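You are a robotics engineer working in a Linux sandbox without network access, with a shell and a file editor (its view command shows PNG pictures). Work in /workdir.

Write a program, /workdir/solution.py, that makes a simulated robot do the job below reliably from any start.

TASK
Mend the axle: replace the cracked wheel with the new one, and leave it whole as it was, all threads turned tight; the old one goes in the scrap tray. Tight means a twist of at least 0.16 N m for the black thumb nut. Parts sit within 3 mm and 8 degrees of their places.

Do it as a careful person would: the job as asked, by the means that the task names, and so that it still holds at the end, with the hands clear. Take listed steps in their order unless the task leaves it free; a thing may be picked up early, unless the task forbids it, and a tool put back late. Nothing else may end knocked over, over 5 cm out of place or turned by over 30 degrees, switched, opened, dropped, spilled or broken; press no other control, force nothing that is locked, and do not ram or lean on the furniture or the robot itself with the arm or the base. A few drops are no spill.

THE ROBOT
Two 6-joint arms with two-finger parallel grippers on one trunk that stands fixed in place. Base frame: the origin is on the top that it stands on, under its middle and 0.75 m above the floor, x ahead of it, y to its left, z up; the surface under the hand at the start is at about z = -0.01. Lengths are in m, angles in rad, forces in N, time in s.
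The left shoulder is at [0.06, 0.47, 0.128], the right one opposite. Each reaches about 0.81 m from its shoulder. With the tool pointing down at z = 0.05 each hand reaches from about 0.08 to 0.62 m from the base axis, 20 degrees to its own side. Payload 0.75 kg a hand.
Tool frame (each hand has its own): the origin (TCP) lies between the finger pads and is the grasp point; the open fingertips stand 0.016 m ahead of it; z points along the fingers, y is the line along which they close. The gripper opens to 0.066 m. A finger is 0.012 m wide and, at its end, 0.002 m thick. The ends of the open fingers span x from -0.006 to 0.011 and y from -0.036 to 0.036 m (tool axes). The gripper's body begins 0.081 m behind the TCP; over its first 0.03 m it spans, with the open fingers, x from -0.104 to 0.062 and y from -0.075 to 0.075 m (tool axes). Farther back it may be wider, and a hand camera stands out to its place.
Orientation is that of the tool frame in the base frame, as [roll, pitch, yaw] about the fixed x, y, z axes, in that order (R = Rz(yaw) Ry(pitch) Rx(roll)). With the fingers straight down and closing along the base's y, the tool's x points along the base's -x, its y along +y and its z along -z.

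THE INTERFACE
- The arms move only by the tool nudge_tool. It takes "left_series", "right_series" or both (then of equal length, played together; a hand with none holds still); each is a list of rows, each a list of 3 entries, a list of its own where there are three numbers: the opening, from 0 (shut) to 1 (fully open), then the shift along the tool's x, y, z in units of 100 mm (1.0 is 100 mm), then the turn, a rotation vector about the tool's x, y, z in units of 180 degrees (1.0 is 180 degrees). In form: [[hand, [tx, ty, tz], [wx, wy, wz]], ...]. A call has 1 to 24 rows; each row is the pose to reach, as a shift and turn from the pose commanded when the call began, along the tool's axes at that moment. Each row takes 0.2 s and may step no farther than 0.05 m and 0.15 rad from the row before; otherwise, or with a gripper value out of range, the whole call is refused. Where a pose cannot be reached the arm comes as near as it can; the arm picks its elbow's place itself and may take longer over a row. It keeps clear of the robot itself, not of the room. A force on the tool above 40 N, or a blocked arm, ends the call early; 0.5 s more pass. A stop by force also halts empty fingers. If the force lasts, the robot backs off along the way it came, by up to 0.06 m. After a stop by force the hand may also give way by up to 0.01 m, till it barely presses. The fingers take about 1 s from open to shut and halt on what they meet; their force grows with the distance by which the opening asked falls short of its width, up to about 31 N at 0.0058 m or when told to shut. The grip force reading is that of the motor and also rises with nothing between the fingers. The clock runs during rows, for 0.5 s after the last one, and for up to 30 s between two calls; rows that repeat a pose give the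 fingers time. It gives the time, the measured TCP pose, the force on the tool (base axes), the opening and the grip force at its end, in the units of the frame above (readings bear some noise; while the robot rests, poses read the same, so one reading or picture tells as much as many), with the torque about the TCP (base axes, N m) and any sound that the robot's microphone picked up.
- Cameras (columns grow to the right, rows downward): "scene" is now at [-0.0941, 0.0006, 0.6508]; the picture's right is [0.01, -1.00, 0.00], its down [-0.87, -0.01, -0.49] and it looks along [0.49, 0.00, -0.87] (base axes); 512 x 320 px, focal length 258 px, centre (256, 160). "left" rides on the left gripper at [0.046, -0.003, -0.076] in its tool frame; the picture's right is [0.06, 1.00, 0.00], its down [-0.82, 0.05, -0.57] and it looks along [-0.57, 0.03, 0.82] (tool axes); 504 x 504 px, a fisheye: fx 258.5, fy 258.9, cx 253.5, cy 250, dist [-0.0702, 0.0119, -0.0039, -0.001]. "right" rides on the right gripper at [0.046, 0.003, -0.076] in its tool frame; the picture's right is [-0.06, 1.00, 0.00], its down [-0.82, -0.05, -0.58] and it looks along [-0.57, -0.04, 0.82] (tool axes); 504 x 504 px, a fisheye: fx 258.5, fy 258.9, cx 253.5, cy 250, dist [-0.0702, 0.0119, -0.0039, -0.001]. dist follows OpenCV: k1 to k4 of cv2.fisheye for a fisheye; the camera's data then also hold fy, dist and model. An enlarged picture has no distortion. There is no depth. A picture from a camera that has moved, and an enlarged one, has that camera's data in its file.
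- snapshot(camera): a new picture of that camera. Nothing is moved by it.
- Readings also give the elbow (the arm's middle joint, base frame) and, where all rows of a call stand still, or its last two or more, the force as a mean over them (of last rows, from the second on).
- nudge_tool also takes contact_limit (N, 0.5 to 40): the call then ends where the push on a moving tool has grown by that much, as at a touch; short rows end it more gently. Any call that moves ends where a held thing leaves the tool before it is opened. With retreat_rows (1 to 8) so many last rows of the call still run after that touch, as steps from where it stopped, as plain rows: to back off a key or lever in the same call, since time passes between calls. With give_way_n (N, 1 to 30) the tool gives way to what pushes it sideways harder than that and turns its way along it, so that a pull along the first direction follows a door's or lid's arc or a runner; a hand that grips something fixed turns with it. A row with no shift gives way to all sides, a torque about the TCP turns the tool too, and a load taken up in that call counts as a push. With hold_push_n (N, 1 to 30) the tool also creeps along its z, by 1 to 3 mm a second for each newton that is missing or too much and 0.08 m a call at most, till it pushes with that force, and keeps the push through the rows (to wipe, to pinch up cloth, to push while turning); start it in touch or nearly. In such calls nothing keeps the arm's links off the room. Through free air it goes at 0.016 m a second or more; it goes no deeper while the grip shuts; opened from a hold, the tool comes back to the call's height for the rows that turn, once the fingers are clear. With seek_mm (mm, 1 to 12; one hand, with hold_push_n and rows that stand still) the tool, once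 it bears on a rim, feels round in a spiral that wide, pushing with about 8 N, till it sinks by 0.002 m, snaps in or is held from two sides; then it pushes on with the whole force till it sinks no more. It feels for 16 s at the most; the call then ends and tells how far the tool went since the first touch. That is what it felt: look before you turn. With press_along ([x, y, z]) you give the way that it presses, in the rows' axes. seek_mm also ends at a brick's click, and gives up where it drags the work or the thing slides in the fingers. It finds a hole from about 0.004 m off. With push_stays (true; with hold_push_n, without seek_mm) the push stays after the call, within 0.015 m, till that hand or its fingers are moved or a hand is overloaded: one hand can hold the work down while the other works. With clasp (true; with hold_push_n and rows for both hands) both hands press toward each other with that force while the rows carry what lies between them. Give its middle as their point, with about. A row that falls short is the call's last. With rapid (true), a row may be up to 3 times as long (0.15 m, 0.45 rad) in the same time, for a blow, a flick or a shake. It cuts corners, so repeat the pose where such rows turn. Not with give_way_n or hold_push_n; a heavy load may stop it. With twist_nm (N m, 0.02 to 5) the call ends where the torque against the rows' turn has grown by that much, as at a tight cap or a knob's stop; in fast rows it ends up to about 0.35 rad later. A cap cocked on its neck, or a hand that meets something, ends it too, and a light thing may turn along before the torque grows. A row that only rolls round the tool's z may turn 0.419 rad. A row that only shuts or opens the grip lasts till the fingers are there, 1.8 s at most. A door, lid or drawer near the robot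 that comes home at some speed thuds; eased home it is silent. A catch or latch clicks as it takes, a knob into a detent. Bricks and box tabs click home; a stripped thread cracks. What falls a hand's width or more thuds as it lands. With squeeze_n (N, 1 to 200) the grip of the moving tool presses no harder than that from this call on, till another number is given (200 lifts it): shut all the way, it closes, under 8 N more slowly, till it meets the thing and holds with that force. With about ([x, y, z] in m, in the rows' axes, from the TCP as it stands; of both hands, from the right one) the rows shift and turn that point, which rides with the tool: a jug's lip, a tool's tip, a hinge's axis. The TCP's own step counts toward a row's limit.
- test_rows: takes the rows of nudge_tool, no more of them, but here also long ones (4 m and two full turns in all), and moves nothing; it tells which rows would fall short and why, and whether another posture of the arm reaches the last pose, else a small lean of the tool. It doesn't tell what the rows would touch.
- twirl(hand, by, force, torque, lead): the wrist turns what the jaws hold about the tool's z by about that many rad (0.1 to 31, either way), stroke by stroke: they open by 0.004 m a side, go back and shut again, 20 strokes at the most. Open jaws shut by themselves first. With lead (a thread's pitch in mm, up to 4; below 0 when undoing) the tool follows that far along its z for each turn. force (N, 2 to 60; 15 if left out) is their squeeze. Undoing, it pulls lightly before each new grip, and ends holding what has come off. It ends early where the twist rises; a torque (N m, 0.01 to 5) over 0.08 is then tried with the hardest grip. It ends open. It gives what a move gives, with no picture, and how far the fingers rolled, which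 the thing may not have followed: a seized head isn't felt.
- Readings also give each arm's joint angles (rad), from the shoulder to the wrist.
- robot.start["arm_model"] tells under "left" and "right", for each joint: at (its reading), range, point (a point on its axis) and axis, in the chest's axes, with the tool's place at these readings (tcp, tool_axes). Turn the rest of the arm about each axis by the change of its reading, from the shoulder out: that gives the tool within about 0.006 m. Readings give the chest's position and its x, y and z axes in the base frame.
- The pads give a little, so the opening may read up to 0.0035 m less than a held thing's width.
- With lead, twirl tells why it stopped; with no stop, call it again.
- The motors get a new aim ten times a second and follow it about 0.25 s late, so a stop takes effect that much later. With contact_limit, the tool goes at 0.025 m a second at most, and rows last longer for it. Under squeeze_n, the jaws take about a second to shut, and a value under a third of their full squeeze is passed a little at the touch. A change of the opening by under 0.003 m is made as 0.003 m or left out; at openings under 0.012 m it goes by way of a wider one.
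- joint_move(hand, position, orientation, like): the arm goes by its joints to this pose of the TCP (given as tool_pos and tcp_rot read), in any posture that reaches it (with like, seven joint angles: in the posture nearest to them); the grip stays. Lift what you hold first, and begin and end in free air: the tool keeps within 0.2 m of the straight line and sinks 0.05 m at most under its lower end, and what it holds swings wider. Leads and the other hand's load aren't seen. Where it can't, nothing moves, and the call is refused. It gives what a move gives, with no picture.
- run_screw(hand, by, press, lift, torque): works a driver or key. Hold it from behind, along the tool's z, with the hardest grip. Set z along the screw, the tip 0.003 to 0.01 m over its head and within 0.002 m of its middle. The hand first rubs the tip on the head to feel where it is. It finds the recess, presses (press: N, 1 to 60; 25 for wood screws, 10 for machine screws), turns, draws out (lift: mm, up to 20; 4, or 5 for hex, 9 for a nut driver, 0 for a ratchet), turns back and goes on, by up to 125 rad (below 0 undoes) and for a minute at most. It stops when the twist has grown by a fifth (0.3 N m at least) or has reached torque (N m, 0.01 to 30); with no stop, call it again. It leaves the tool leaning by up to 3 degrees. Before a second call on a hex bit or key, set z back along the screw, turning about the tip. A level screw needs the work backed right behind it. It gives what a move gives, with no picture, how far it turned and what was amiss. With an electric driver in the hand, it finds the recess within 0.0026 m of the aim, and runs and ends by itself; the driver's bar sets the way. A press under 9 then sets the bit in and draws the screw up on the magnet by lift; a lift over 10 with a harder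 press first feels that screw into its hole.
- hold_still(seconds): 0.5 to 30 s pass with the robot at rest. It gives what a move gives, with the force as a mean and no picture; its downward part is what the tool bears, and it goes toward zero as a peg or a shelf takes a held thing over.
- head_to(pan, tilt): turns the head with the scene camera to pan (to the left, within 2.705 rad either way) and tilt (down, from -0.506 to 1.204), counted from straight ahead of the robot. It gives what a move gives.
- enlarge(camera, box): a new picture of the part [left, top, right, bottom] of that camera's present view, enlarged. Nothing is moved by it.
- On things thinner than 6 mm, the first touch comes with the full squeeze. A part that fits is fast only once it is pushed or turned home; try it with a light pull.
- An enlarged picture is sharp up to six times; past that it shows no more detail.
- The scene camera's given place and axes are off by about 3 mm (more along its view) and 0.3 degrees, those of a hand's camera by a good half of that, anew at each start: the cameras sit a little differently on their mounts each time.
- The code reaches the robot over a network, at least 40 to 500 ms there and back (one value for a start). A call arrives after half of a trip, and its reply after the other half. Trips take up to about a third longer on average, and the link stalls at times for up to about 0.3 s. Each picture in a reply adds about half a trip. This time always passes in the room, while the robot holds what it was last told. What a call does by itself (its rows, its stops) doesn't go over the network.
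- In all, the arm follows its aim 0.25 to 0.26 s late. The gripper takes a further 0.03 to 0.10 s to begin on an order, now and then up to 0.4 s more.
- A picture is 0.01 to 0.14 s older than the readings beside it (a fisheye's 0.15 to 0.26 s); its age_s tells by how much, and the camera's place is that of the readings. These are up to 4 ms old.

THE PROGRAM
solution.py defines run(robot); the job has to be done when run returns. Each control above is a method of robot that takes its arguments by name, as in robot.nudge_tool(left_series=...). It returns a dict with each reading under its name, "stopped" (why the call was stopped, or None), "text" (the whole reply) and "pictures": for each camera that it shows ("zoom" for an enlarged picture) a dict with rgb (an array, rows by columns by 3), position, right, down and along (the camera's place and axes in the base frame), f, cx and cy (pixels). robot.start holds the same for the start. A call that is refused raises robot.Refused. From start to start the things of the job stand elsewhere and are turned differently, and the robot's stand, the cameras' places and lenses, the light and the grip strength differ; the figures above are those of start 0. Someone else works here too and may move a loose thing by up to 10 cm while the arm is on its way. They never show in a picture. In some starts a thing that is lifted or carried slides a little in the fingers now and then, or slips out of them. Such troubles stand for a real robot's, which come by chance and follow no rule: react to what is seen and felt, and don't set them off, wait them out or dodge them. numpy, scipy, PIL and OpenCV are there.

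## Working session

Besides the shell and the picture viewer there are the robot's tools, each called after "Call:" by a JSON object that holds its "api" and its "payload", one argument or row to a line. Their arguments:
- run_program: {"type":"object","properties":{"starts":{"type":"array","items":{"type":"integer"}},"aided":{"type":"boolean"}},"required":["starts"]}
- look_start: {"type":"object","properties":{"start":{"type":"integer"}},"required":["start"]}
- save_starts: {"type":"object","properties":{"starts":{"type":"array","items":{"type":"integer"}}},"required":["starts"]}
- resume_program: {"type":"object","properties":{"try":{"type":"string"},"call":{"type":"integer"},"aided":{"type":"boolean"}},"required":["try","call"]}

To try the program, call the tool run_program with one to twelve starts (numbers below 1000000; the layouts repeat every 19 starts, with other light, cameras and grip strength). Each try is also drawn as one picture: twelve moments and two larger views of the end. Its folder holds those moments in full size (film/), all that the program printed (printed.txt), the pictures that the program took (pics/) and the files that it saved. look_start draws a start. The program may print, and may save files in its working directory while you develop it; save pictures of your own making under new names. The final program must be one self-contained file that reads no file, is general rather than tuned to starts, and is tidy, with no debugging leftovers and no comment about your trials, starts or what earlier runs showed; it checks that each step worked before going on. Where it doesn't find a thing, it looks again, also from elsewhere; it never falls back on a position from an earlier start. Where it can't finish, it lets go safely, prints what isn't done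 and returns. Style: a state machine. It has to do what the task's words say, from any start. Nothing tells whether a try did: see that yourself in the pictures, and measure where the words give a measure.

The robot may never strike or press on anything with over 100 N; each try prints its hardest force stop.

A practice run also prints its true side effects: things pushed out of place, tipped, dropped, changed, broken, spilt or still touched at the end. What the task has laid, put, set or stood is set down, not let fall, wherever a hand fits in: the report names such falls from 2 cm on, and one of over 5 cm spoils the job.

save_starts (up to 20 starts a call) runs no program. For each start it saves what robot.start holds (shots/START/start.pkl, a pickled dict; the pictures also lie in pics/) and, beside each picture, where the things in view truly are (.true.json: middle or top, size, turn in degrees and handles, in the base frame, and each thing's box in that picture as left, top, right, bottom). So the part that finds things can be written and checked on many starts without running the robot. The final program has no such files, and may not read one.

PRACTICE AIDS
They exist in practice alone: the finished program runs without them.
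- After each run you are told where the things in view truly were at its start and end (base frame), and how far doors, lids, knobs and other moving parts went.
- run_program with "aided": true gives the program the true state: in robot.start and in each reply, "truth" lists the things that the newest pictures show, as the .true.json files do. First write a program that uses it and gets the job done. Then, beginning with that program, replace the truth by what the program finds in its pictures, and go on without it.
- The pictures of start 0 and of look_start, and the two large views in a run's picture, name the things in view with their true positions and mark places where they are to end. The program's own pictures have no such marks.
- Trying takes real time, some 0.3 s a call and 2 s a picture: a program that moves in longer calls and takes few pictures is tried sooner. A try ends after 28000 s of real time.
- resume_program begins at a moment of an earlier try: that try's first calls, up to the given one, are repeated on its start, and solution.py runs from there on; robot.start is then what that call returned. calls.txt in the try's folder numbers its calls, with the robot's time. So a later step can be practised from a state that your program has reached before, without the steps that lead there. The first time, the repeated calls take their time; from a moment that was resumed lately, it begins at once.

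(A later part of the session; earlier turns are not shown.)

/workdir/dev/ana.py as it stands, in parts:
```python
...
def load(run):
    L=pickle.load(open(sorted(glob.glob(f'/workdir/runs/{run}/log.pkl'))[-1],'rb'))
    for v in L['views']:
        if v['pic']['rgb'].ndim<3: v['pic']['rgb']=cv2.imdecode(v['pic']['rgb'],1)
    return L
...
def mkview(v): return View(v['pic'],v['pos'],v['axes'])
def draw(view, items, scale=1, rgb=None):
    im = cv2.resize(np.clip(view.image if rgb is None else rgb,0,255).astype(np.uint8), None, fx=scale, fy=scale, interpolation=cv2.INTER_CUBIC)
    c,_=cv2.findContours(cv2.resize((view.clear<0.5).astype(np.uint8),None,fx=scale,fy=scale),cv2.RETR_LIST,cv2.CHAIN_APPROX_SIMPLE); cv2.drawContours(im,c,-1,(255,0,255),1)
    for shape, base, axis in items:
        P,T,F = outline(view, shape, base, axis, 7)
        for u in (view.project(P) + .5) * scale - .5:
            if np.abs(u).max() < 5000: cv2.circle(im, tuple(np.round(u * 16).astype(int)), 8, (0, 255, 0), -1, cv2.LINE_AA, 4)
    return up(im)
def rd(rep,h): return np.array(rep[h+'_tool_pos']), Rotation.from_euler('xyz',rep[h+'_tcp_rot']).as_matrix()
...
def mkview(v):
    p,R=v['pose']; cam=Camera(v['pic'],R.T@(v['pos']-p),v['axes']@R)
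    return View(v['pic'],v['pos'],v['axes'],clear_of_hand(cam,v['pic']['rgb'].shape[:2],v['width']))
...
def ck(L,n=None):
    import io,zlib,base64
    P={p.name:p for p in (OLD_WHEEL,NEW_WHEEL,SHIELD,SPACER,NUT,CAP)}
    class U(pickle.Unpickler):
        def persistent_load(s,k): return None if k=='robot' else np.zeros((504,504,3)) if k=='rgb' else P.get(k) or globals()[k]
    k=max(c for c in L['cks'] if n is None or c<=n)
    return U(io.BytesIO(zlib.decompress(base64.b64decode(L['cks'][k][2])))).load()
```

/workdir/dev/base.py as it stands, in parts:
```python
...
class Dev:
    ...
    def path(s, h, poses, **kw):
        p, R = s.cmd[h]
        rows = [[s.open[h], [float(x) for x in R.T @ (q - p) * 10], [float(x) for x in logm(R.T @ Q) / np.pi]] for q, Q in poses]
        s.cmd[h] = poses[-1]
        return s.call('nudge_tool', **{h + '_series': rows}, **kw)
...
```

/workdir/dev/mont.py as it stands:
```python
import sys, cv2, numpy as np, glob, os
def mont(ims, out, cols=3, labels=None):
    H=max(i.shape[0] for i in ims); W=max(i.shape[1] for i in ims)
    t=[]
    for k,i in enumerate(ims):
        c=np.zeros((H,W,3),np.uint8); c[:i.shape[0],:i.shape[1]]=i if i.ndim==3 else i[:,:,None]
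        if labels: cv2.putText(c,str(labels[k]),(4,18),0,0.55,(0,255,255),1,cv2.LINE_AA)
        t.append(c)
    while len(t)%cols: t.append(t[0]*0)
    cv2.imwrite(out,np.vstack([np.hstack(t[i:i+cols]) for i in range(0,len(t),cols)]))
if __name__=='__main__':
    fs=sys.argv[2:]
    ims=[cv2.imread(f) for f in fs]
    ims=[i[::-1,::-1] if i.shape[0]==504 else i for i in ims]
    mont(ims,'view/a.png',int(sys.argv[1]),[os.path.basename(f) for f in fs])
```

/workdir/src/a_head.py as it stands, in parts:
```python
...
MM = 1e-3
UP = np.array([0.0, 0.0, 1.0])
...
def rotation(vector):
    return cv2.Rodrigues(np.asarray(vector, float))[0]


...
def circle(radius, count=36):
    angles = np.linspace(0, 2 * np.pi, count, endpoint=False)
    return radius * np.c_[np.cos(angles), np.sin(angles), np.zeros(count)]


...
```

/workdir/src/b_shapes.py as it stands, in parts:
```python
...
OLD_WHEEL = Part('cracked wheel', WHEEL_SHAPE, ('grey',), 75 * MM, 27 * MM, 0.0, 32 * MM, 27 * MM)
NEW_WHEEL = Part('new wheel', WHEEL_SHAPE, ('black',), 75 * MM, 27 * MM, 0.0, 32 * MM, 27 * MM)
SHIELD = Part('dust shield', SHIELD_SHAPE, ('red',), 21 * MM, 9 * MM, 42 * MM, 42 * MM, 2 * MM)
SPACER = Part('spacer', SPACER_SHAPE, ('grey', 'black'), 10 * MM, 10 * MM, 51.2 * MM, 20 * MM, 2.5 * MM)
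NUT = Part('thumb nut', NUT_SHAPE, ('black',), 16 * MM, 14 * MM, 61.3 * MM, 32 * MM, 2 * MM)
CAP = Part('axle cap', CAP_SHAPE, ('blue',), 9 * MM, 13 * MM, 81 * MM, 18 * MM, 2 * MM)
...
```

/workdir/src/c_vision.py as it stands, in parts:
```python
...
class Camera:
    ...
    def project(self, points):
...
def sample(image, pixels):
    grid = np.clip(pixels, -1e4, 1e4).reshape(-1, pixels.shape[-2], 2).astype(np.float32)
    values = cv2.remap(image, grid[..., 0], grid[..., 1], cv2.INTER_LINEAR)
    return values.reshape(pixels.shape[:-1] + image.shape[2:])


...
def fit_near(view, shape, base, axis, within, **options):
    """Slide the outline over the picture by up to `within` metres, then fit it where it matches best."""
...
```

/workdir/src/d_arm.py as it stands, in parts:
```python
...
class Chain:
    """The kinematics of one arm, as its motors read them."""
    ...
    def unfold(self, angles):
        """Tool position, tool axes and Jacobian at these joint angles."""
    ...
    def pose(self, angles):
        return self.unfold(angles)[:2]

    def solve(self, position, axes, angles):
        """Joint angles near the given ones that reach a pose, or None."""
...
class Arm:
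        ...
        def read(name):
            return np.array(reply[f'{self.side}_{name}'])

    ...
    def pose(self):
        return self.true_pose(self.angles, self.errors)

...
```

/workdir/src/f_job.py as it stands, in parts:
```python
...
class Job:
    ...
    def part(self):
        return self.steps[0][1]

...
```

View /workdir/view/a.png

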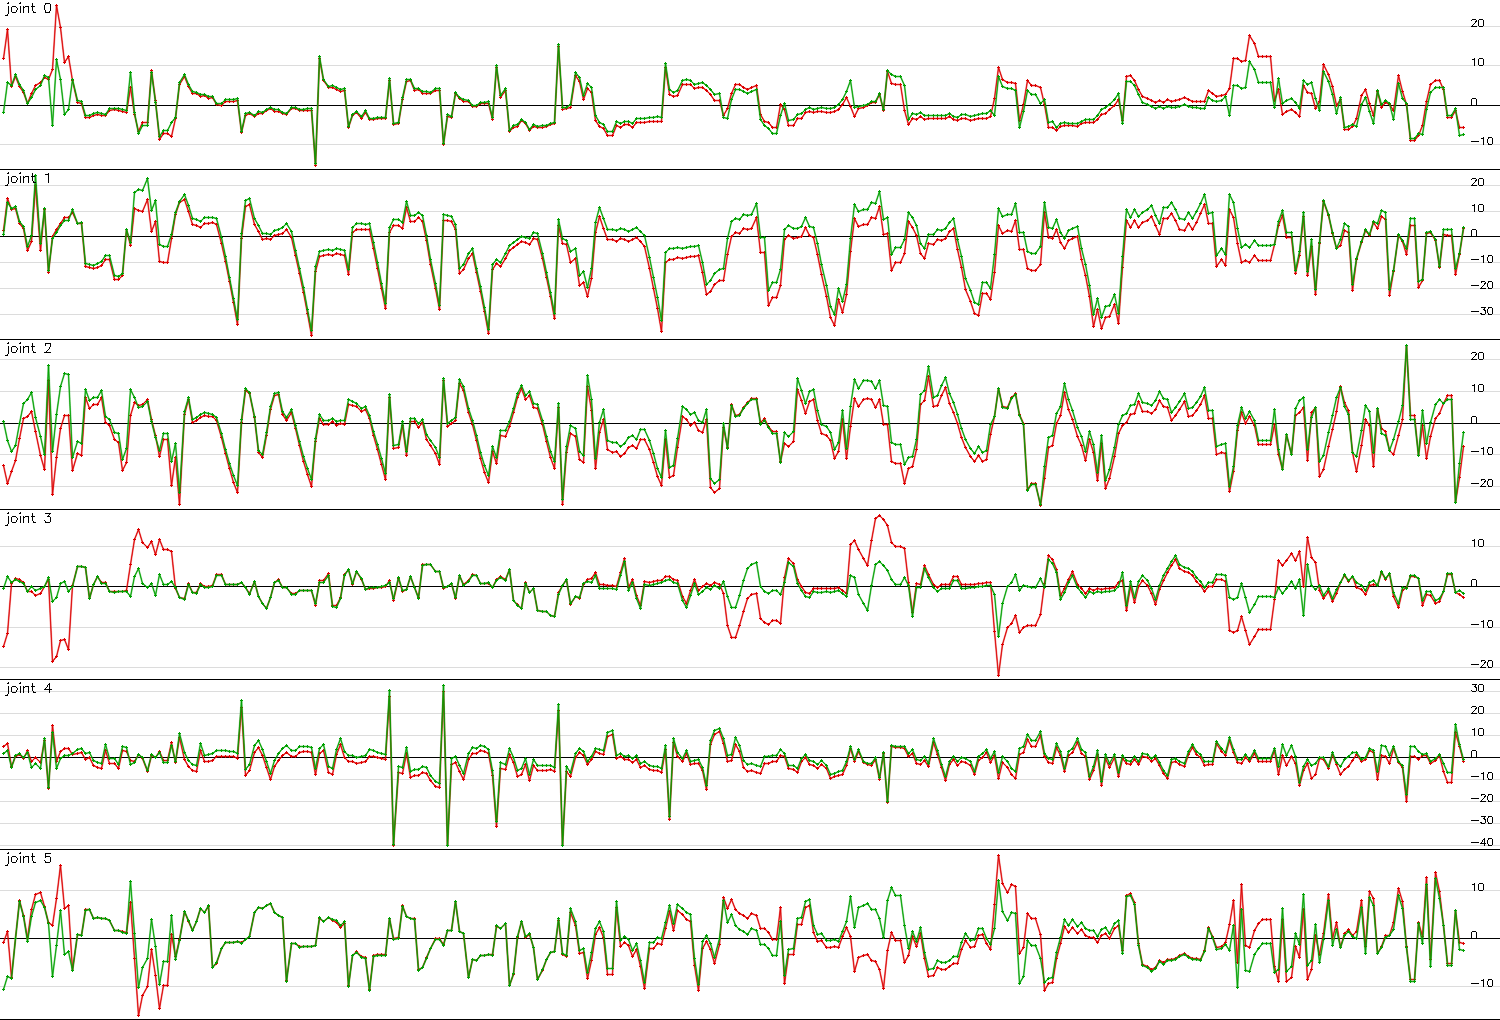

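```bash
cd /workdir && cat > /tmp/t.py <<'E'
exec(open('/workdir/dev/ana.py').read())
L=load('021*'); SAG=np.array([0,-15,-4,0,-5,0])*1e-3
for side in ('right','left'):
    ch=Chain(L['start'],side); q=ch.solve(*rd(L['start'],side),ch.zero); P,R=ch.pose(q+SAG); rec=[]; aim=q
    for n,name,kw,rep,tag,st in L['log']:
        if name=='nudge_tool' and side+'_series' in kw:
            q0=q; q=L['poses'][n][6]; path=[aim]
            for row in kw[side+'_series']: path.append(ch.solve(P+R@np.array(row[1])*0.1,R@rotation(np.array(row[2])*np.pi),path[-1]+SAG)-SAG)
            aim=path[-1]
            if rep['stopped']: aim=q
            P,R=ch.pose(aim+SAG)
            if st.endswith('move') and len(path)>3 and np.abs(path[-1]-path[-2]).max()<1e-6 and not rep['stopped'] and n!=183:
                s=np.zeros(6)
                for d in np.diff(path[1:],axis=0): s=np.clip(s+d/0.03,-1,1)
                rec.append((n,s,aim-q,ch.unfold(q)[2],st,tag))
    print(side,len(rec))
    S=np.array([r[1] for r in rec]); O=np.array([r[2] for r in rec])*1e3; G=np.array([r[3][2] for r in rec])
    for j in range(6):
        print(j,[(f'{O[m,j].mean():.1f}±{O[m,j].std():.1f}',int(m.sum()),np.polyfit(-G[m,1],O[m,j],1).round(0) if j in(1,2) else '') for m in (S[:,j]<-.9,S[:,j]>.9) if m.sum()>2])
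    if side=='right':
        for r in rec: print(r[0],r[1][1:3].round(1),(r[2][:5]*1e3).round(0),(r[3][:3]@r[2]*1e3).round(0),round(-r[3][2,1],2),r[4][-22:])
E
python /tmp/t.py
```

```text
right 182
0 [('-10.7±2.4', 20, ''), ('-0.1±3.3', 18, '')]
1 [('-5.2±4.4', 43, array([-71.,  21.])), ('10.4±3.8', 47, array([-42.,  28.]))]
2 [('-9.6±6.4', 73, array([-26.,   1.])), ('7.0±4.6', 38, array([-4.,  9.]))]
3 [('-1.2±6.2', 3, '')]
4 [('-3.7±4.6', 51, ''), ('0.3±4.7', 67, '')]
5 [('-6.5±3.4', 61, ''), ('5.2±3.7', 30, '')]
4 [-1.   0.9] [-7. -1. -3.  2. -1.] [ 1. -2.  1.] 0.31 to_lookout/travel/move
24 [1.  0.3] [  2.   7. -12.   1.  -7.] [1. 5. 2.] 0.43 /face_axle/travel/move
26 [ 1. -1.] [  5.   7. -11.   1.  -1.] [-1.  4.  0.] 0.43 /face_axle/travel/move
29 [-0.1  0.1] [ 1. -0.  3.  1. -2.] [-0. -0. -1.] 0.43 /face_axle/travel/move
31 [-1.  1.] [-2. -9.  5. -1. -0.] [ 0. -2.  2.] 0.37 /face_axle/travel/move
33 [-1.  1.] [-1. -4.  8. -0. -8.] [-0. -1. -1.] 0.37 /face_axle/travel/move
34 [0.7 1. ] [ 1. 18. -0. -1. -6.] [ 0.  1. -6.] 0.37 /face_axle/travel/move
36 [-0.5 -1. ] [ 2. -8. -6. -1. -8.] [1. 3. 6.] 0.37 /face_axle/travel/move
37 [ 1. -1.] [  5.   7. -14.  -0.   7.] [-1.  3.  1.] 0.45 /face_axle/travel/move
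39 [-1.  1.] [  4. -17.  14.   2. -16.] [-3. -0.  4.] 0.49 /face_axle/travel/move
41 [-0.8 -1. ] [-11.  -3. -13.  -1.   9.] [ 1. -4.  4.] 0.32 to_lookout/travel/move
42 [ 0.1 -0.1] [ 6. -1. -1. -0. -8.] [0. 2. 0.] 0.31 survey/look_round/move
44 [0.1 0.4] [ 1.  2.  8.  3. -3.] [-0.  1. -3.] 0.32 survey/look_round/move
46 [0.1 0.3] [-8.  4. 12.  4. -2.] [ 1. -2. -5.] 0.32 survey/look_round/move
56 [ 1. -1.] [  4.   6. -14.  -0.  -0.] [0. 4. 2.] 0.43 /face_axle/travel/move
58 [ 1. -1.] [ -2.   2. -12.   5.   3.] [1. 2. 2.] 0.5 ip_on_axle/travel/move
60 [-0.2  1. ] [ -5. -14.   5.   5.   0.] [ 1. -2.  5.] 0.5 /grip_part/settle/move
69 [-0.1 -1. ] [ -4. -17. -18.  -1.   4.] [ 3.  1. 14.] 0.49 lift_off/move
70 [ 0.5 -1. ] [ -4.  -0. -14.  -1.   4.] [3. 1. 4.] 0.5 lift_off/move
72 [-1.  1.] [ 6. -7.  7. -4. -6.] [-1. -1.  0.] 0.37 set_aside/travel/move
73 [1. 1.] [-4. 11.  6.  1. -5.] [ 1. -2. -6.] 0.37 set_aside/travel/move
75 [1. 1.] [-10.  11.   4.   2.  -1.] [ 3. -3. -5.] 0.37 e/set_down/settle/move
80 [-1. -1.] [-10.  -9. -10.   1.   0.] [4. 4. 6.] 0.36 et_aside/set_down/move
84 [-1. -1.] [ -7.  -4. -15.  -0.   3.] [3. 3. 6.] 0.36 /face_axle/travel/move
85 [ 1. -1.] [ -6.   5. -10.  -0.  -4.] [4. 2. 1.] 0.43 /face_axle/travel/move
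87 [ 1. -1.] [  3.  11. -28.  -3.  10.] [1. 4. 3.] 0.49 proach_nut/travel/move
88 [0.3 1. ] [ 5. 13. -1. -3.  1.] [-2.  1. -6.] 0.49 proach_nut/settle/move
89 [0.  0.3] [ 2.  8.  4.  0. -3.] [-1.  0. -5.] 0.49 proach_nut/settle/move
142 [ 0.1 -0.1] [  4.   9. -13.  -1.   3.] [-0.  3. -1.] 0.49 w/grip_nut/settle/move
155 [-0.1  0.1] [ -1. -16.   9.   3.  -5.] [-1. -1.  5.] 0.49 w/grip_nut/settle/move
187 [-0.2 -1. ] [  0. -12. -10.  -1.   3.] [1. 1. 9.] 0.5 recover/move
190 [-1.  1.] [ -2. -10.   7.   3.  -2.] [-0. -2.  2.] 0.43 /face_axle/travel/move
192 [ 1. -1.] [ -9.   8. -13.   5.   3.] [ 4.  1. -0.] 0.49 proach_nut/travel/move
193 [0.5 1. ] [-11.  15.  -3.   1.   3.] [ 5. -2. -7.] 0.49 proach_nut/settle/move
213 [-0.   0.2] [-0. -1.  3. -2. -1.] [ 0. -1. -0.] 0.49 w/grip_nut/settle/move
220 [-0.1 -1. ] [ -3. -13. -21.   1.   7.] [ 2.  2. 13.] 0.49 lift_off/move
221 [-0. -1.] [ -4. -11. -22.   2.  11.] [ 2.  1. 12.] 0.49 lift_off/move
225 [-0.3  0.5] [-9.  0. -2. -1. -3.] [ 3. -3.  0.] 0.44 set_aside/travel/move
226 [1. 1.] [-3. 10.  8. -3. -2.] [-1. -3. -7.] 0.45 set_aside/travel/move
228 [1. 1.] [ 0. 12.  3. -2.  7.] [-3. -2. -6.] 0.45 e/set_down/settle/move
236 [-1. -1.] [-10. -17.   0.   1.  -3.] [ 4. -3.  7.] 0.44 et_aside/set_down/move
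240 [-1. -1.] [ -8. -11.  -7.  -0.  -0.] [ 3. -2.  7.] 0.44 /face_axle/travel/move
241 [ 0.7 -0.7] [-6.  5. -3.  3. -0.] [ 2.  0. -1.] 0.43 /face_axle/travel/move
243 [ 1. -1.] [-11.   7.  -6.   8.  -4.] [ 4.  1. -2.] 0.49 ip_on_axle/travel/move
245 [0.2 1. ] [-9.  7. 11.  3. -6.] [ 3. -3. -7.] 0.5 /grip_part/settle/move
247 [0.2 1. ] [-7. 11.  3. -1.  1.] [ 3. -2. -6.] 0.49 /grip_part/settle/move
255 [-0.2 -0.8] [ -6. -16.  -9.   1.  -7.] [ 4.  2. 11.] 0.5 lift_off/move
256 [-0.3 -0.9] [ -5. -22.   1.  -0.  -7.] [ 3. -1. 11.] 0.5 lift_off/move
257 [-0.3 -0.7] [ -3. -15. -10.  -1.  -3.] [ 2.  1. 11.] 0.49 lift_off/move
259 [-1.  1.] [-2.  2.  5.  3.  1.] [ 0. -1. -2.] 0.32 set_aside/travel/move
260 [1. 1.] [-7. 18. 10.  4. -5.] [ 2. -4. -8.] 0.31 set_aside/travel/move
262 [1. 1.] [-6. 16.  5.  0.  0.] [ 2. -4. -6.] 0.31 e/set_down/settle/move
270 [-1. -1.] [  1.  -1. -10.   3.   2.] [-1.  4.  3.] 0.31 et_aside/set_down/move
274 [-1. -1.] [ -3.   2. -14.   3.   1.] [0. 4. 4.] 0.32 /face_axle/travel/move
275 [ 1. -1.] [-10.  12. -11.   2.  -1.] [ 5.  1. -2.] 0.43 /face_axle/travel/move
277 [ 1. -1.] [ -9.  10. -12.  -5.   3.] [ 6. -0. -1.] 0.5 ip_on_axle/travel/move
279 [-0.1  1. ] [-8.  1.  6.  2. -2.] [ 3. -2. -2.] 0.5 /grip_part/settle/move
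281 [0.4 1. ] [-9.  5. 14.  4. -3.] [ 2. -4. -7.] 0.5 /grip_part/settle/move
293 [-0.3 -0.7] [ -9. -22. -11.   2.   0.] [ 5.  1. 14.] 0.5 lift_off/move
294 [-0.3 -0.7] [ -9. -14. -12.   2.   1.] [ 5.  0. 11.] 0.49 lift_off/move
295 [-0.2 -1. ] [ -9. -15. -11.   2.   3.] [ 4. -1. 11.] 0.49 lift_off/move
296 [-0.1 -1. ] [ -8. -17.  -2.   2.  -2.] [ 3. -2.  9.] 0.5 lift_off/move
298 [-1.  1.] [-8. -6.  9. -0. -2.] [-1. -4. -1.] 0.38 set_aside/travel/move
299 [1. 1.] [  4.  15.  14. -10. -11.] [ -3.  -2. -10.] 0.39 set_aside/travel/move
301 [1. 1.] [ 2. 13.  7. -1. -4.] [-3. -1. -7.] 0.38 e/set_down/settle/move
307 [-1. -1.] [  0.  -1. -18.   2.   6.] [4. 3. 5.] 0.38 et_aside/set_down/move
311 [-1. -1.] [ -5.  -2. -19.   4.   7.] [3. 0. 6.] 0.38 /face_axle/travel/move
312 [ 1. -1.] [ -5.  16. -14.   2.  -0.] [ 3.  3. -2.] 0.43 /face_axle/travel/move
314 [ 1. -1.] [-11.   6.  -7.   9.  -1.] [ 4.  0. -1.] 0.5 ip_on_axle/travel/move
316 [0.5 1. ] [-12.  11.  -1.   5.   6.] [ 4. -3. -5.] 0.5 /grip_part/settle/move
318 [0.  0.8] [-10.   3.   9.   1.  -5.] [ 4. -3. -4.] 0.5 /grip_part/settle/move
325 [-0.3 -0.7] [-10. -26. -11.   0.  -4.] [ 6.  2. 16.] 0.5 lift_off/move
326 [-0.2 -0.8] [ -9. -19. -20.   1.   3.] [ 6.  2. 15.] 0.49 lift_off/move
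327 [-0.3 -1. ] [ -8. -27.  -8.   0. -11.] [ 5.  2. 16.] 0.5 lift_off/move
328 [-0.1 -1. ] [ -7. -23. -22.   0.   1.] [ 5.  2. 18.] 0.5 lift_off/move
329 [-0. -1.] [ -7. -23. -18.   0.  -3.] [ 4.  2. 17.] 0.5 lift_off/move
330 [ 0.1 -1. ] [ -6. -19. -10.   1.   1.] [ 3. -1. 13.] 0.5 lift_off/move
331 [-0.4 -0.9] [ -4. -27.  -2.   2.  -8.] [ 2. -1. 14.] 0.5 lift_off/move
333 [-1.  1.] [-11.  -6.   6.   5.  -4.] [ 1. -2.  0.] 0.32 scrap/travel/move
334 [1. 1.] [ 2. 16.  3. -2. -6.] [-1. -0. -6.] 0.31 scrap/travel/move
357 [-1. -1.] [-3. -2. -7.  6.  3.] [1. 2. 2.] 0.31 scrap/set_down/move
360 [-1. -1.] [-4. -4. -4.  5. -2.] [1. 1. 3.] 0.32 to_lookout/travel/move
361 [ 1. -1.] [-10.  14.  -9.  -1.   4.] [ 4. -1. -2.] 0.32 to_lookout/travel/move
387 [-0.1  0.1] [-2.  1. 10. -1. -7.] [ 1. -0. -3.] 0.32 to_try/look_round/move
389 [-0.4  0.4] [-3. -7. 16.  3. -7.] [-1. -1. -2.] 0.32 to_try/look_round/move
391 [-0.2  0.2] [-3. -6. 13. -1. -4.] [-1. -2. -2.] 0.32 to_try/look_round/move
401 [ 1. -1.] [-2.  9. -7.  4. -0.] [ 1.  2. -2.] 0.43 /face_axle/travel/move
403 [-1.  1.] [-12.  -8.   8.   7.  -1.] [ 2. -3.  0.] 0.41 /face_axle/travel/move
405 [ 1. -1.] [ 0.  4.  0.  2. -7.] [ 0.  2. -2.] 0.46 /face_axle/travel/move
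407 [-0.1  0. ] [  0.  -0.   4.   2. -12.] [ 0.  2. -1.] 0.46 /face_axle/travel/move
409 [-1. -1.] [-8. -3.  2.  3. -3.] [ 1. -2.  0.] 0.32 to_lookout/travel/move
433 [ 0.2 -0.2] [ 2. 10. -1. -4. -2.] [ 2.  1. -3.] 0.32 to_try/look_round/move
435 [-0.   0.2] [-10.   5.   5.   3.  -3.] [ 2. -2. -3.] 0.32 to_try/look_round/move
437 [-0.3  0.2] [-9. -2. 11.  2. -5.] [ 1. -2. -2.] 0.32 to_try/look_round/move
447 [ 1. -1.] [  4.  11. -10.  -1.   1.] [-0.  3. -2.] 0.43 /face_axle/travel/move
449 [-1.  1.] [  1. -10.  16.   3. -14.] [-2. -1. -1.] 0.41 /face_axle/travel/move
451 [ 1. -1.] [  0.  11. -11.   4.   3.] [ 0.  2. -2.] 0.46 /face_axle/travel/move
453 [ 0.3 -0.7] [-5.  3. -2.  2. -3.] [ 2.  0. -1.] 0.46 /face_axle/travel/move
455 [-1. -1.] [-12.   0. -13.   3.   5.] [ 2. -3.  4.] 0.32 to_lookout/travel/move
476 [ 0.2 -0.5] [ 0.  8.  2.  0. -6.] [ 2.  2. -3.] 0.32 to_try/look_round/move
478 [-0.2  0.5] [-7. -1. 10.  6. -3.] [ 0. -1. -2.] 0.32 to_try/look_round/move
480 [-0.3  0.3] [-9. -8. 17.  3. -8.] [-0. -3. -2.] 0.32 to_try/look_round/move
490 [ 1. -1.] [-4.  5. -0.  2. -6.] [ 2.  1. -2.] 0.43 /face_axle/travel/move
492 [-1.  1.] [-13.  -6.   6.   4.  -1.] [ 4. -3.  0.] 0.4 /face_axle/travel/move
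494 [ 1. -1.] [ 1.  4. -1. -0. -5.] [ 0.  1. -2.] 0.46 /face_axle/travel/move
496 [-0.2 -0. ] [-2. -2.  5.  4. -2.] [-0. -1. -1.] 0.46 /face_axle/travel/move
498 [-1. -1.] [-11.  -3.   4.   1.  -6.] [ 2. -3. -0.] 0.32 to_lookout/travel/move
522 [ 0. -0.] [-3.  6.  2.  2.  0.] [ 1.  0. -3.] 0.32 to_try/look_round/move
524 [-0.2  0.3] [-9. -1. 12.  2. -3.] [ 1. -2. -3.] 0.32 to_try/look_round/move
526 [-0.3  0.3] [-9. -4. 10.  4. -1.] [-0. -3. -2.] 0.32 to_try/look_round/move
536 [ 1. -1.] [-2. 13. -6.  1. -8.] [ 2.  3. -4.] 0.43 /face_axle/travel/move
538 [-1.  1.] [ -8. -10.  16.  -1. -10.] [ 2. -4. -1.] 0.41 /face_axle/travel/move
540 [ 1. -1.] [-3. 11. -5.  2. -4.] [ 2.  2. -4.] 0.46 /face_axle/travel/move
542 [ 0.2 -0.5] [-7.  7. -7.  3. -1.] [ 3.  1. -1.] 0.46 /face_axle/travel/move
544 [-1. -1.] [-14.   2.  -9.   1.   1.] [ 3. -3.  2.] 0.32 to_lookout/travel/move
568 [ 0.2 -0.2] [-3. 13. -6.  2. -1.] [ 3.  1. -3.] 0.32 to_try/look_round/move
570 [-0.1  0.3] [-5.  9.  2.  3. -2.] [ 2.  0. -3.] 0.32 to_try/look_round/move
572 [-0.2  0.2] [-7.  4. 10.  2. -3.] [ 1. -1. -4.] 0.32 to_try/look_round/move
582 [ 1. -1.] [  0.  14. -14.   3.   3.] [ 1.  3. -2.] 0.43 /face_axle/travel/move
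584 [-1.  1.] [-4. -5.  5.  8. -4.] [-0. -1.  0.] 0.41 /face_axle/travel/move
586 [ 1. -1.] [ -1.  11. -11.  -1.   1.] [ 2.  2. -2.] 0.46 /face_axle/travel/move
588 [ 0.  -0.2] [-3.  7. -6.  3. -4.] [ 2.  2. -2.] 0.46 /face_axle/travel/move
590 [-1. -1.] [-13.  -4.  -3.   3.  -6.] [ 3. -3.  2.] 0.32 to_lookout/travel/move
611 [ 0.2 -0.2] [-1.  8.  0. -1. -3.] [ 2.  1. -3.] 0.32 to_try/look_round/move
613 [-0.2  0.2] [-2.  3.  8.  2. -4.] [ 1.  0. -3.] 0.32 to_try/look_round/move
615 [-0.2  0.2] [-4. -4. 13.  4. -5.] [-1. -1. -3.] 0.32 to_try/look_round/move
625 [ 1. -1.] [ 2. 11. -7.  2. -8.] [ 0.  4. -3.] 0.43 /face_axle/travel/move
627 [-1.  1.] [ -9.  -6.  11.   4. -11.] [ 2. -2. -1.] 0.41 /face_axle/travel/move
629 [ 1. -1.] [ -2.  12. -12.   5.   2.] [ 1.  2. -2.] 0.46 /face_axle/travel/move
631 [ 0.1 -0.4] [-6. 11. -9.  4. -3.] [ 3.  2. -2.] 0.46 /face_axle/travel/move
633 [-1. -1.] [-11.  -1. -10.   3.   0.] [ 2. -2.  3.] 0.32 to_lookout/travel/move
657 [ 0.2 -0.4] [-2.  6.  3.  0. -7.] [ 2.  1. -3.] 0.32 to_try/look_round/move
659 [-0.2  0.4] [-6. -1.  7.  6.  0.] [-0. -1. -2.] 0.32 to_try/look_round/move
661 [-0.3  0.1] [-9. -3. 10.  4. -1.] [ 0. -3. -2.] 0.32 to_try/look_round/move
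671 [ 1. -1.] [-3. 10. -4.  1. -6.] [ 2.  2. -3.] 0.43 /face_axle/travel/move
673 [-1.  1.] [-13.  -8.   9.   6.  -4.] [ 3. -3.  1.] 0.41 /face_axle/travel/move
675 [ 1. -1.] [ -1.  14. -16.   5.   3.] [ 1.  3. -2.] 0.46 /face_axle/travel/move
677 [ 0.3 -0.6] [-2.  7. -4.  4. -3.] [ 1.  2. -2.] 0.46 /face_axle/travel/move
679 [-1. -1.] [-11.  -5.  -4.   2.  -1.] [ 1. -3.  3.] 0.32 to_lookout/travel/move
703 [ 0.  -0.1] [-6.  7.  0.  2. -5.] [ 3.  0. -2.] 0.32 to_try/look_round/move
705 [-0.1  0.2] [-10.   6.   3.   3.   4.] [ 2. -2. -3.] 0.32 to_try/look_round/move
707 [-0.   0.1] [-8.  5.  6.  1.  2.] [ 1. -2. -3.] 0.32 to_try/look_round/move
717 [ 1. -1.] [ -1.  15. -11.   4.  -1.] [ 1.  3. -3.] 0.43 /face_axle/travel/move
719 [-1.  1.] [-7. -4.  5.  8. -5.] [ 1. -1.  0.] 0.41 /face_axle/travel/move
721 [ 1. -1.] [ -1.  17. -20.   3.   7.] [ 1.  3. -2.] 0.46 /face_axle/travel/move
723 [ 0.2 -0.5] [-4.  7. -5.  5.  0.] [ 1.  1. -2.] 0.46 /face_axle/travel/move
725 [-1. -1.] [-15.  -0. -11.   3.   6.] [ 2. -4.  3.] 0.32 to_lookout/travel/move
749 [ 0.2 -0.3] [-3.  7.  2.  2. -5.] [ 2.  1. -3.] 0.32 to_try/look_round/move
751 [-0.4  0.5] [-3. -1. 10.  5. -4.] [-0. -0. -3.] 0.32 to_try/look_round/move
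753 [-0.1  0.2] [-5. -0.  8.  5.  0.] [-0. -1. -2.] 0.32 to_try/look_round/move
763 [ 1. -1.] [  3.  13. -14.   0.  -0.] [ 0.  4. -2.] 0.43 /face_axle/travel/move
765 [-1.  1.] [  1. -11.  14.   5.  -7.] [-2. -2. -0.] 0.41 /face_axle/travel/move
767 [ 1. -1.] [ 2.  9. -9. -1. -2.] [ 1.  3. -1.] 0.46 /face_axle/travel/move
769 [ 0.2 -0.6] [-2.  9. -8.  1. -3.] [ 2.  2. -2.] 0.46 /face_axle/travel/move
771 [-1. -1.] [-11.  -2.  -3.   2.  -6.] [ 2. -2.  2.] 0.31 to_lookout/travel/move
795 [ 0.4 -0.4] [-3. 11. -6.  1.  0.] [ 3.  1. -2.] 0.32 to_try/look_round/move
797 [-0.2  0.2] [-6.  3.  5.  4. -3.] [ 1. -0. -2.] 0.32 to_try/look_round/move
799 [-0.3  0.3] [-7. -4. 14.  2. -8.] [ 0. -2. -3.] 0.32 to_try/look_round/move
809 [ 1. -1.] [-0.  4.  3.  3. -8.] [ 0.  1. -3.] 0.43 /face_axle/travel/move
811 [-1.  1.] [-7. -5.  4.  4. -0.] [ 2. -2.  1.] 0.4 /face_axle/travel/move
813 [ 1. -1.] [  1.  11. -11.   0.   1.] [ 1.  3. -2.] 0.46 /face_axle/travel/move
815 [ 0.1 -0.3] [-3.  6. -5.  5. -1.] [ 1.  1. -1.] 0.46 /face_axle/travel/move
817 [-1. -1.] [-9. -3. -9.  1.  0.] [ 1. -2.  4.] 0.32 to_lookout/travel/move
841 [ 0.2 -0.3] [-1. 12. -8.  2.  2.] [ 2.  2. -2.] 0.32 to_try/look_round/move
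843 [0.  0.1] [-3.  6.  4. -0. -6.] [ 2.  0. -3.] 0.32 to_try/look_round/move
845 [-0.3  0.4] [-5. -3. 13.  2. -5.] [-0. -2. -3.] 0.32 to_try/look_round/move
855 [ 1. -1.] [ 2. 11. -5.  0. -8.] [ 1.  3. -3.] 0.43 /face_axle/travel/move
857 [-1.  1.] [-2. -9. 11.  5. -9.] [-1. -1.  0.] 0.41 /face_axle/travel/move
859 [ 1. -1.] [-3. 10. -9.  3.  1.] [ 2.  2. -2.] 0.46 /face_axle/travel/move
861 [ 0.2 -0.4] [-11.   9.  -7.   3.  -1.] [ 5.  0. -2.] 0.46 /face_axle/travel/move
863 [-1. -1.] [-14.  -8.   1.   6.  -1.] [ 0. -4.  2.] 0.32 to_lookout/travel/move
884 [-0.   0.1] [-4.  5.  2.  4. -7.] [ 2.  1. -2.] 0.32 to_try/look_round/move
886 [-0.1  0.3] [-7.  4.  9.  5. -5.] [ 2. -1. -4.] 0.32 to_try/look_round/move
888 [-0.   0.2] [-10.   1.  11.   3.  -5.] [ 2. -2. -3.] 0.32 to_try/look_round/move
898 [ 1. -1.] [ 2.  7. -7.  3. -5.] [-0.  3. -1.] 0.43 /face_axle/travel/move
900 [-1.  1.] [ 0. -6.  4.  7. -4.] [-1.  0.  1.] 0.4 /face_axle/travel/move
902 [ 1. -1.] [ -0.  10. -14.  -1.   6.] [ 1.  2. -0.] 0.46 /face_axle/travel/move
904 [ 0.1 -0.3] [-4.  5. -4.  2. -5.] [ 2.  1. -1.] 0.46 /face_axle/travel/move
906 [-1. -1.] [-14.  -1.  -7.   5.  -2.] [ 2. -3.  2.] 0.32 to_lookout/travel/move
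925 [ 0.3 -0.3] [ 2.  5.  1. -2. -4.] [ 1.  1. -2.] 0.32 to_try/look_round/move
927 [-0.4  0.3] [-3. -3. 11.  0. -3.] [-1. -1. -2.] 0.32 to_try/look_round/move
929 [-0.1  0.3] [-9. -6. 17.  3. -5.] [-0. -3. -3.] 0.32 to_try/look_round/move
left 141
0 [('-7.9±3.0', 24, ''), ('-0.9±2.4', 23, '')]
1 [('-14.7±5.4', 49, array([-52.,   5.])), ('1.8±4.0', 47, array([ 40., -16.]))]
2 [('-8.4±6.5', 48, array([-13.,  -3.])), ('9.2±5.1', 49, array([23., -1.]))]
3 []
4 [('-5.5±4.1', 49, ''), ('2.2±4.9', 48, '')]
5 [('-0.9±3.2', 17, ''), ('10.3±3.5', 30, '')]
```

```bash
cd /workdir && cat > /tmp/t.py <<'E'
exec(open('/workdir/dev/ana.py').read())
L=load('021*'); ims=[];lab=[]
P={p.name:p for p in (OLD_WHEEL,NEW_WHEEL,SHIELD,SPACER,NUT,CAP)}
for v in L['views']:
    if v['n']<380 and v['stack'] in('search/look_at','search/look_at/look'):
        j=ck(L,v['n']-1); part=j.part; place=j.table.places[part]; view=mkview(v)
        f=fit_near(view, part.shape, place, UP, 15 * MM, tilt_sd=1e-4, shift_sd=[0.02, 0.02, 0.5 * MM])
        px=view.project(f.base + circle(0.88 * part.radius) + 0.75 * part.height * UP); c=np.median(sample(view.image,px)[sample(view.clear,px)>.99],0)
        print(v['n'],part.name,(f.base-place)*1e3,round(f.quality,2),c,np.percentile(view.image.sum(2)[view.clear > 0], 80))
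        ims.append(cv2.resize(draw(view,[(part.shape,f.base,f.axis)]),(400,400))); lab.append(v['n'])
mont(ims,'view/a.png',3,lab)
E
python /tmp/t.py
```

```text
82 axle cap [ 0.13 -0.99  0.63] 0.84 [ 38.71  65.49 116.74] 348.20093
238 thumb nut [-0.29 -0.47  0.64] 0.68 [39.8  39.05 41.18] 310.5633
272 spacer [-0.13 -0.9   1.29] 0.85 [122.27 122.61 127.19] 389.60706
309 dust shield [-1.89 -1.03  1.43] 0.81 [115.    37.91  40.58] 290.841
359 cracked wheel [ 0.37 -0.81 -2.18] 0.75 [118.01 120.44 117.72] 363.37848
365 new wheel [ 1.24 -2.46 -0.64] 0.83 [94.8  98.76 96.11] 345.9194
379 new wheel [ 1.44 -2.24 -0.58] 0.83 [104.65 110.24 106.72] 369.6811
```

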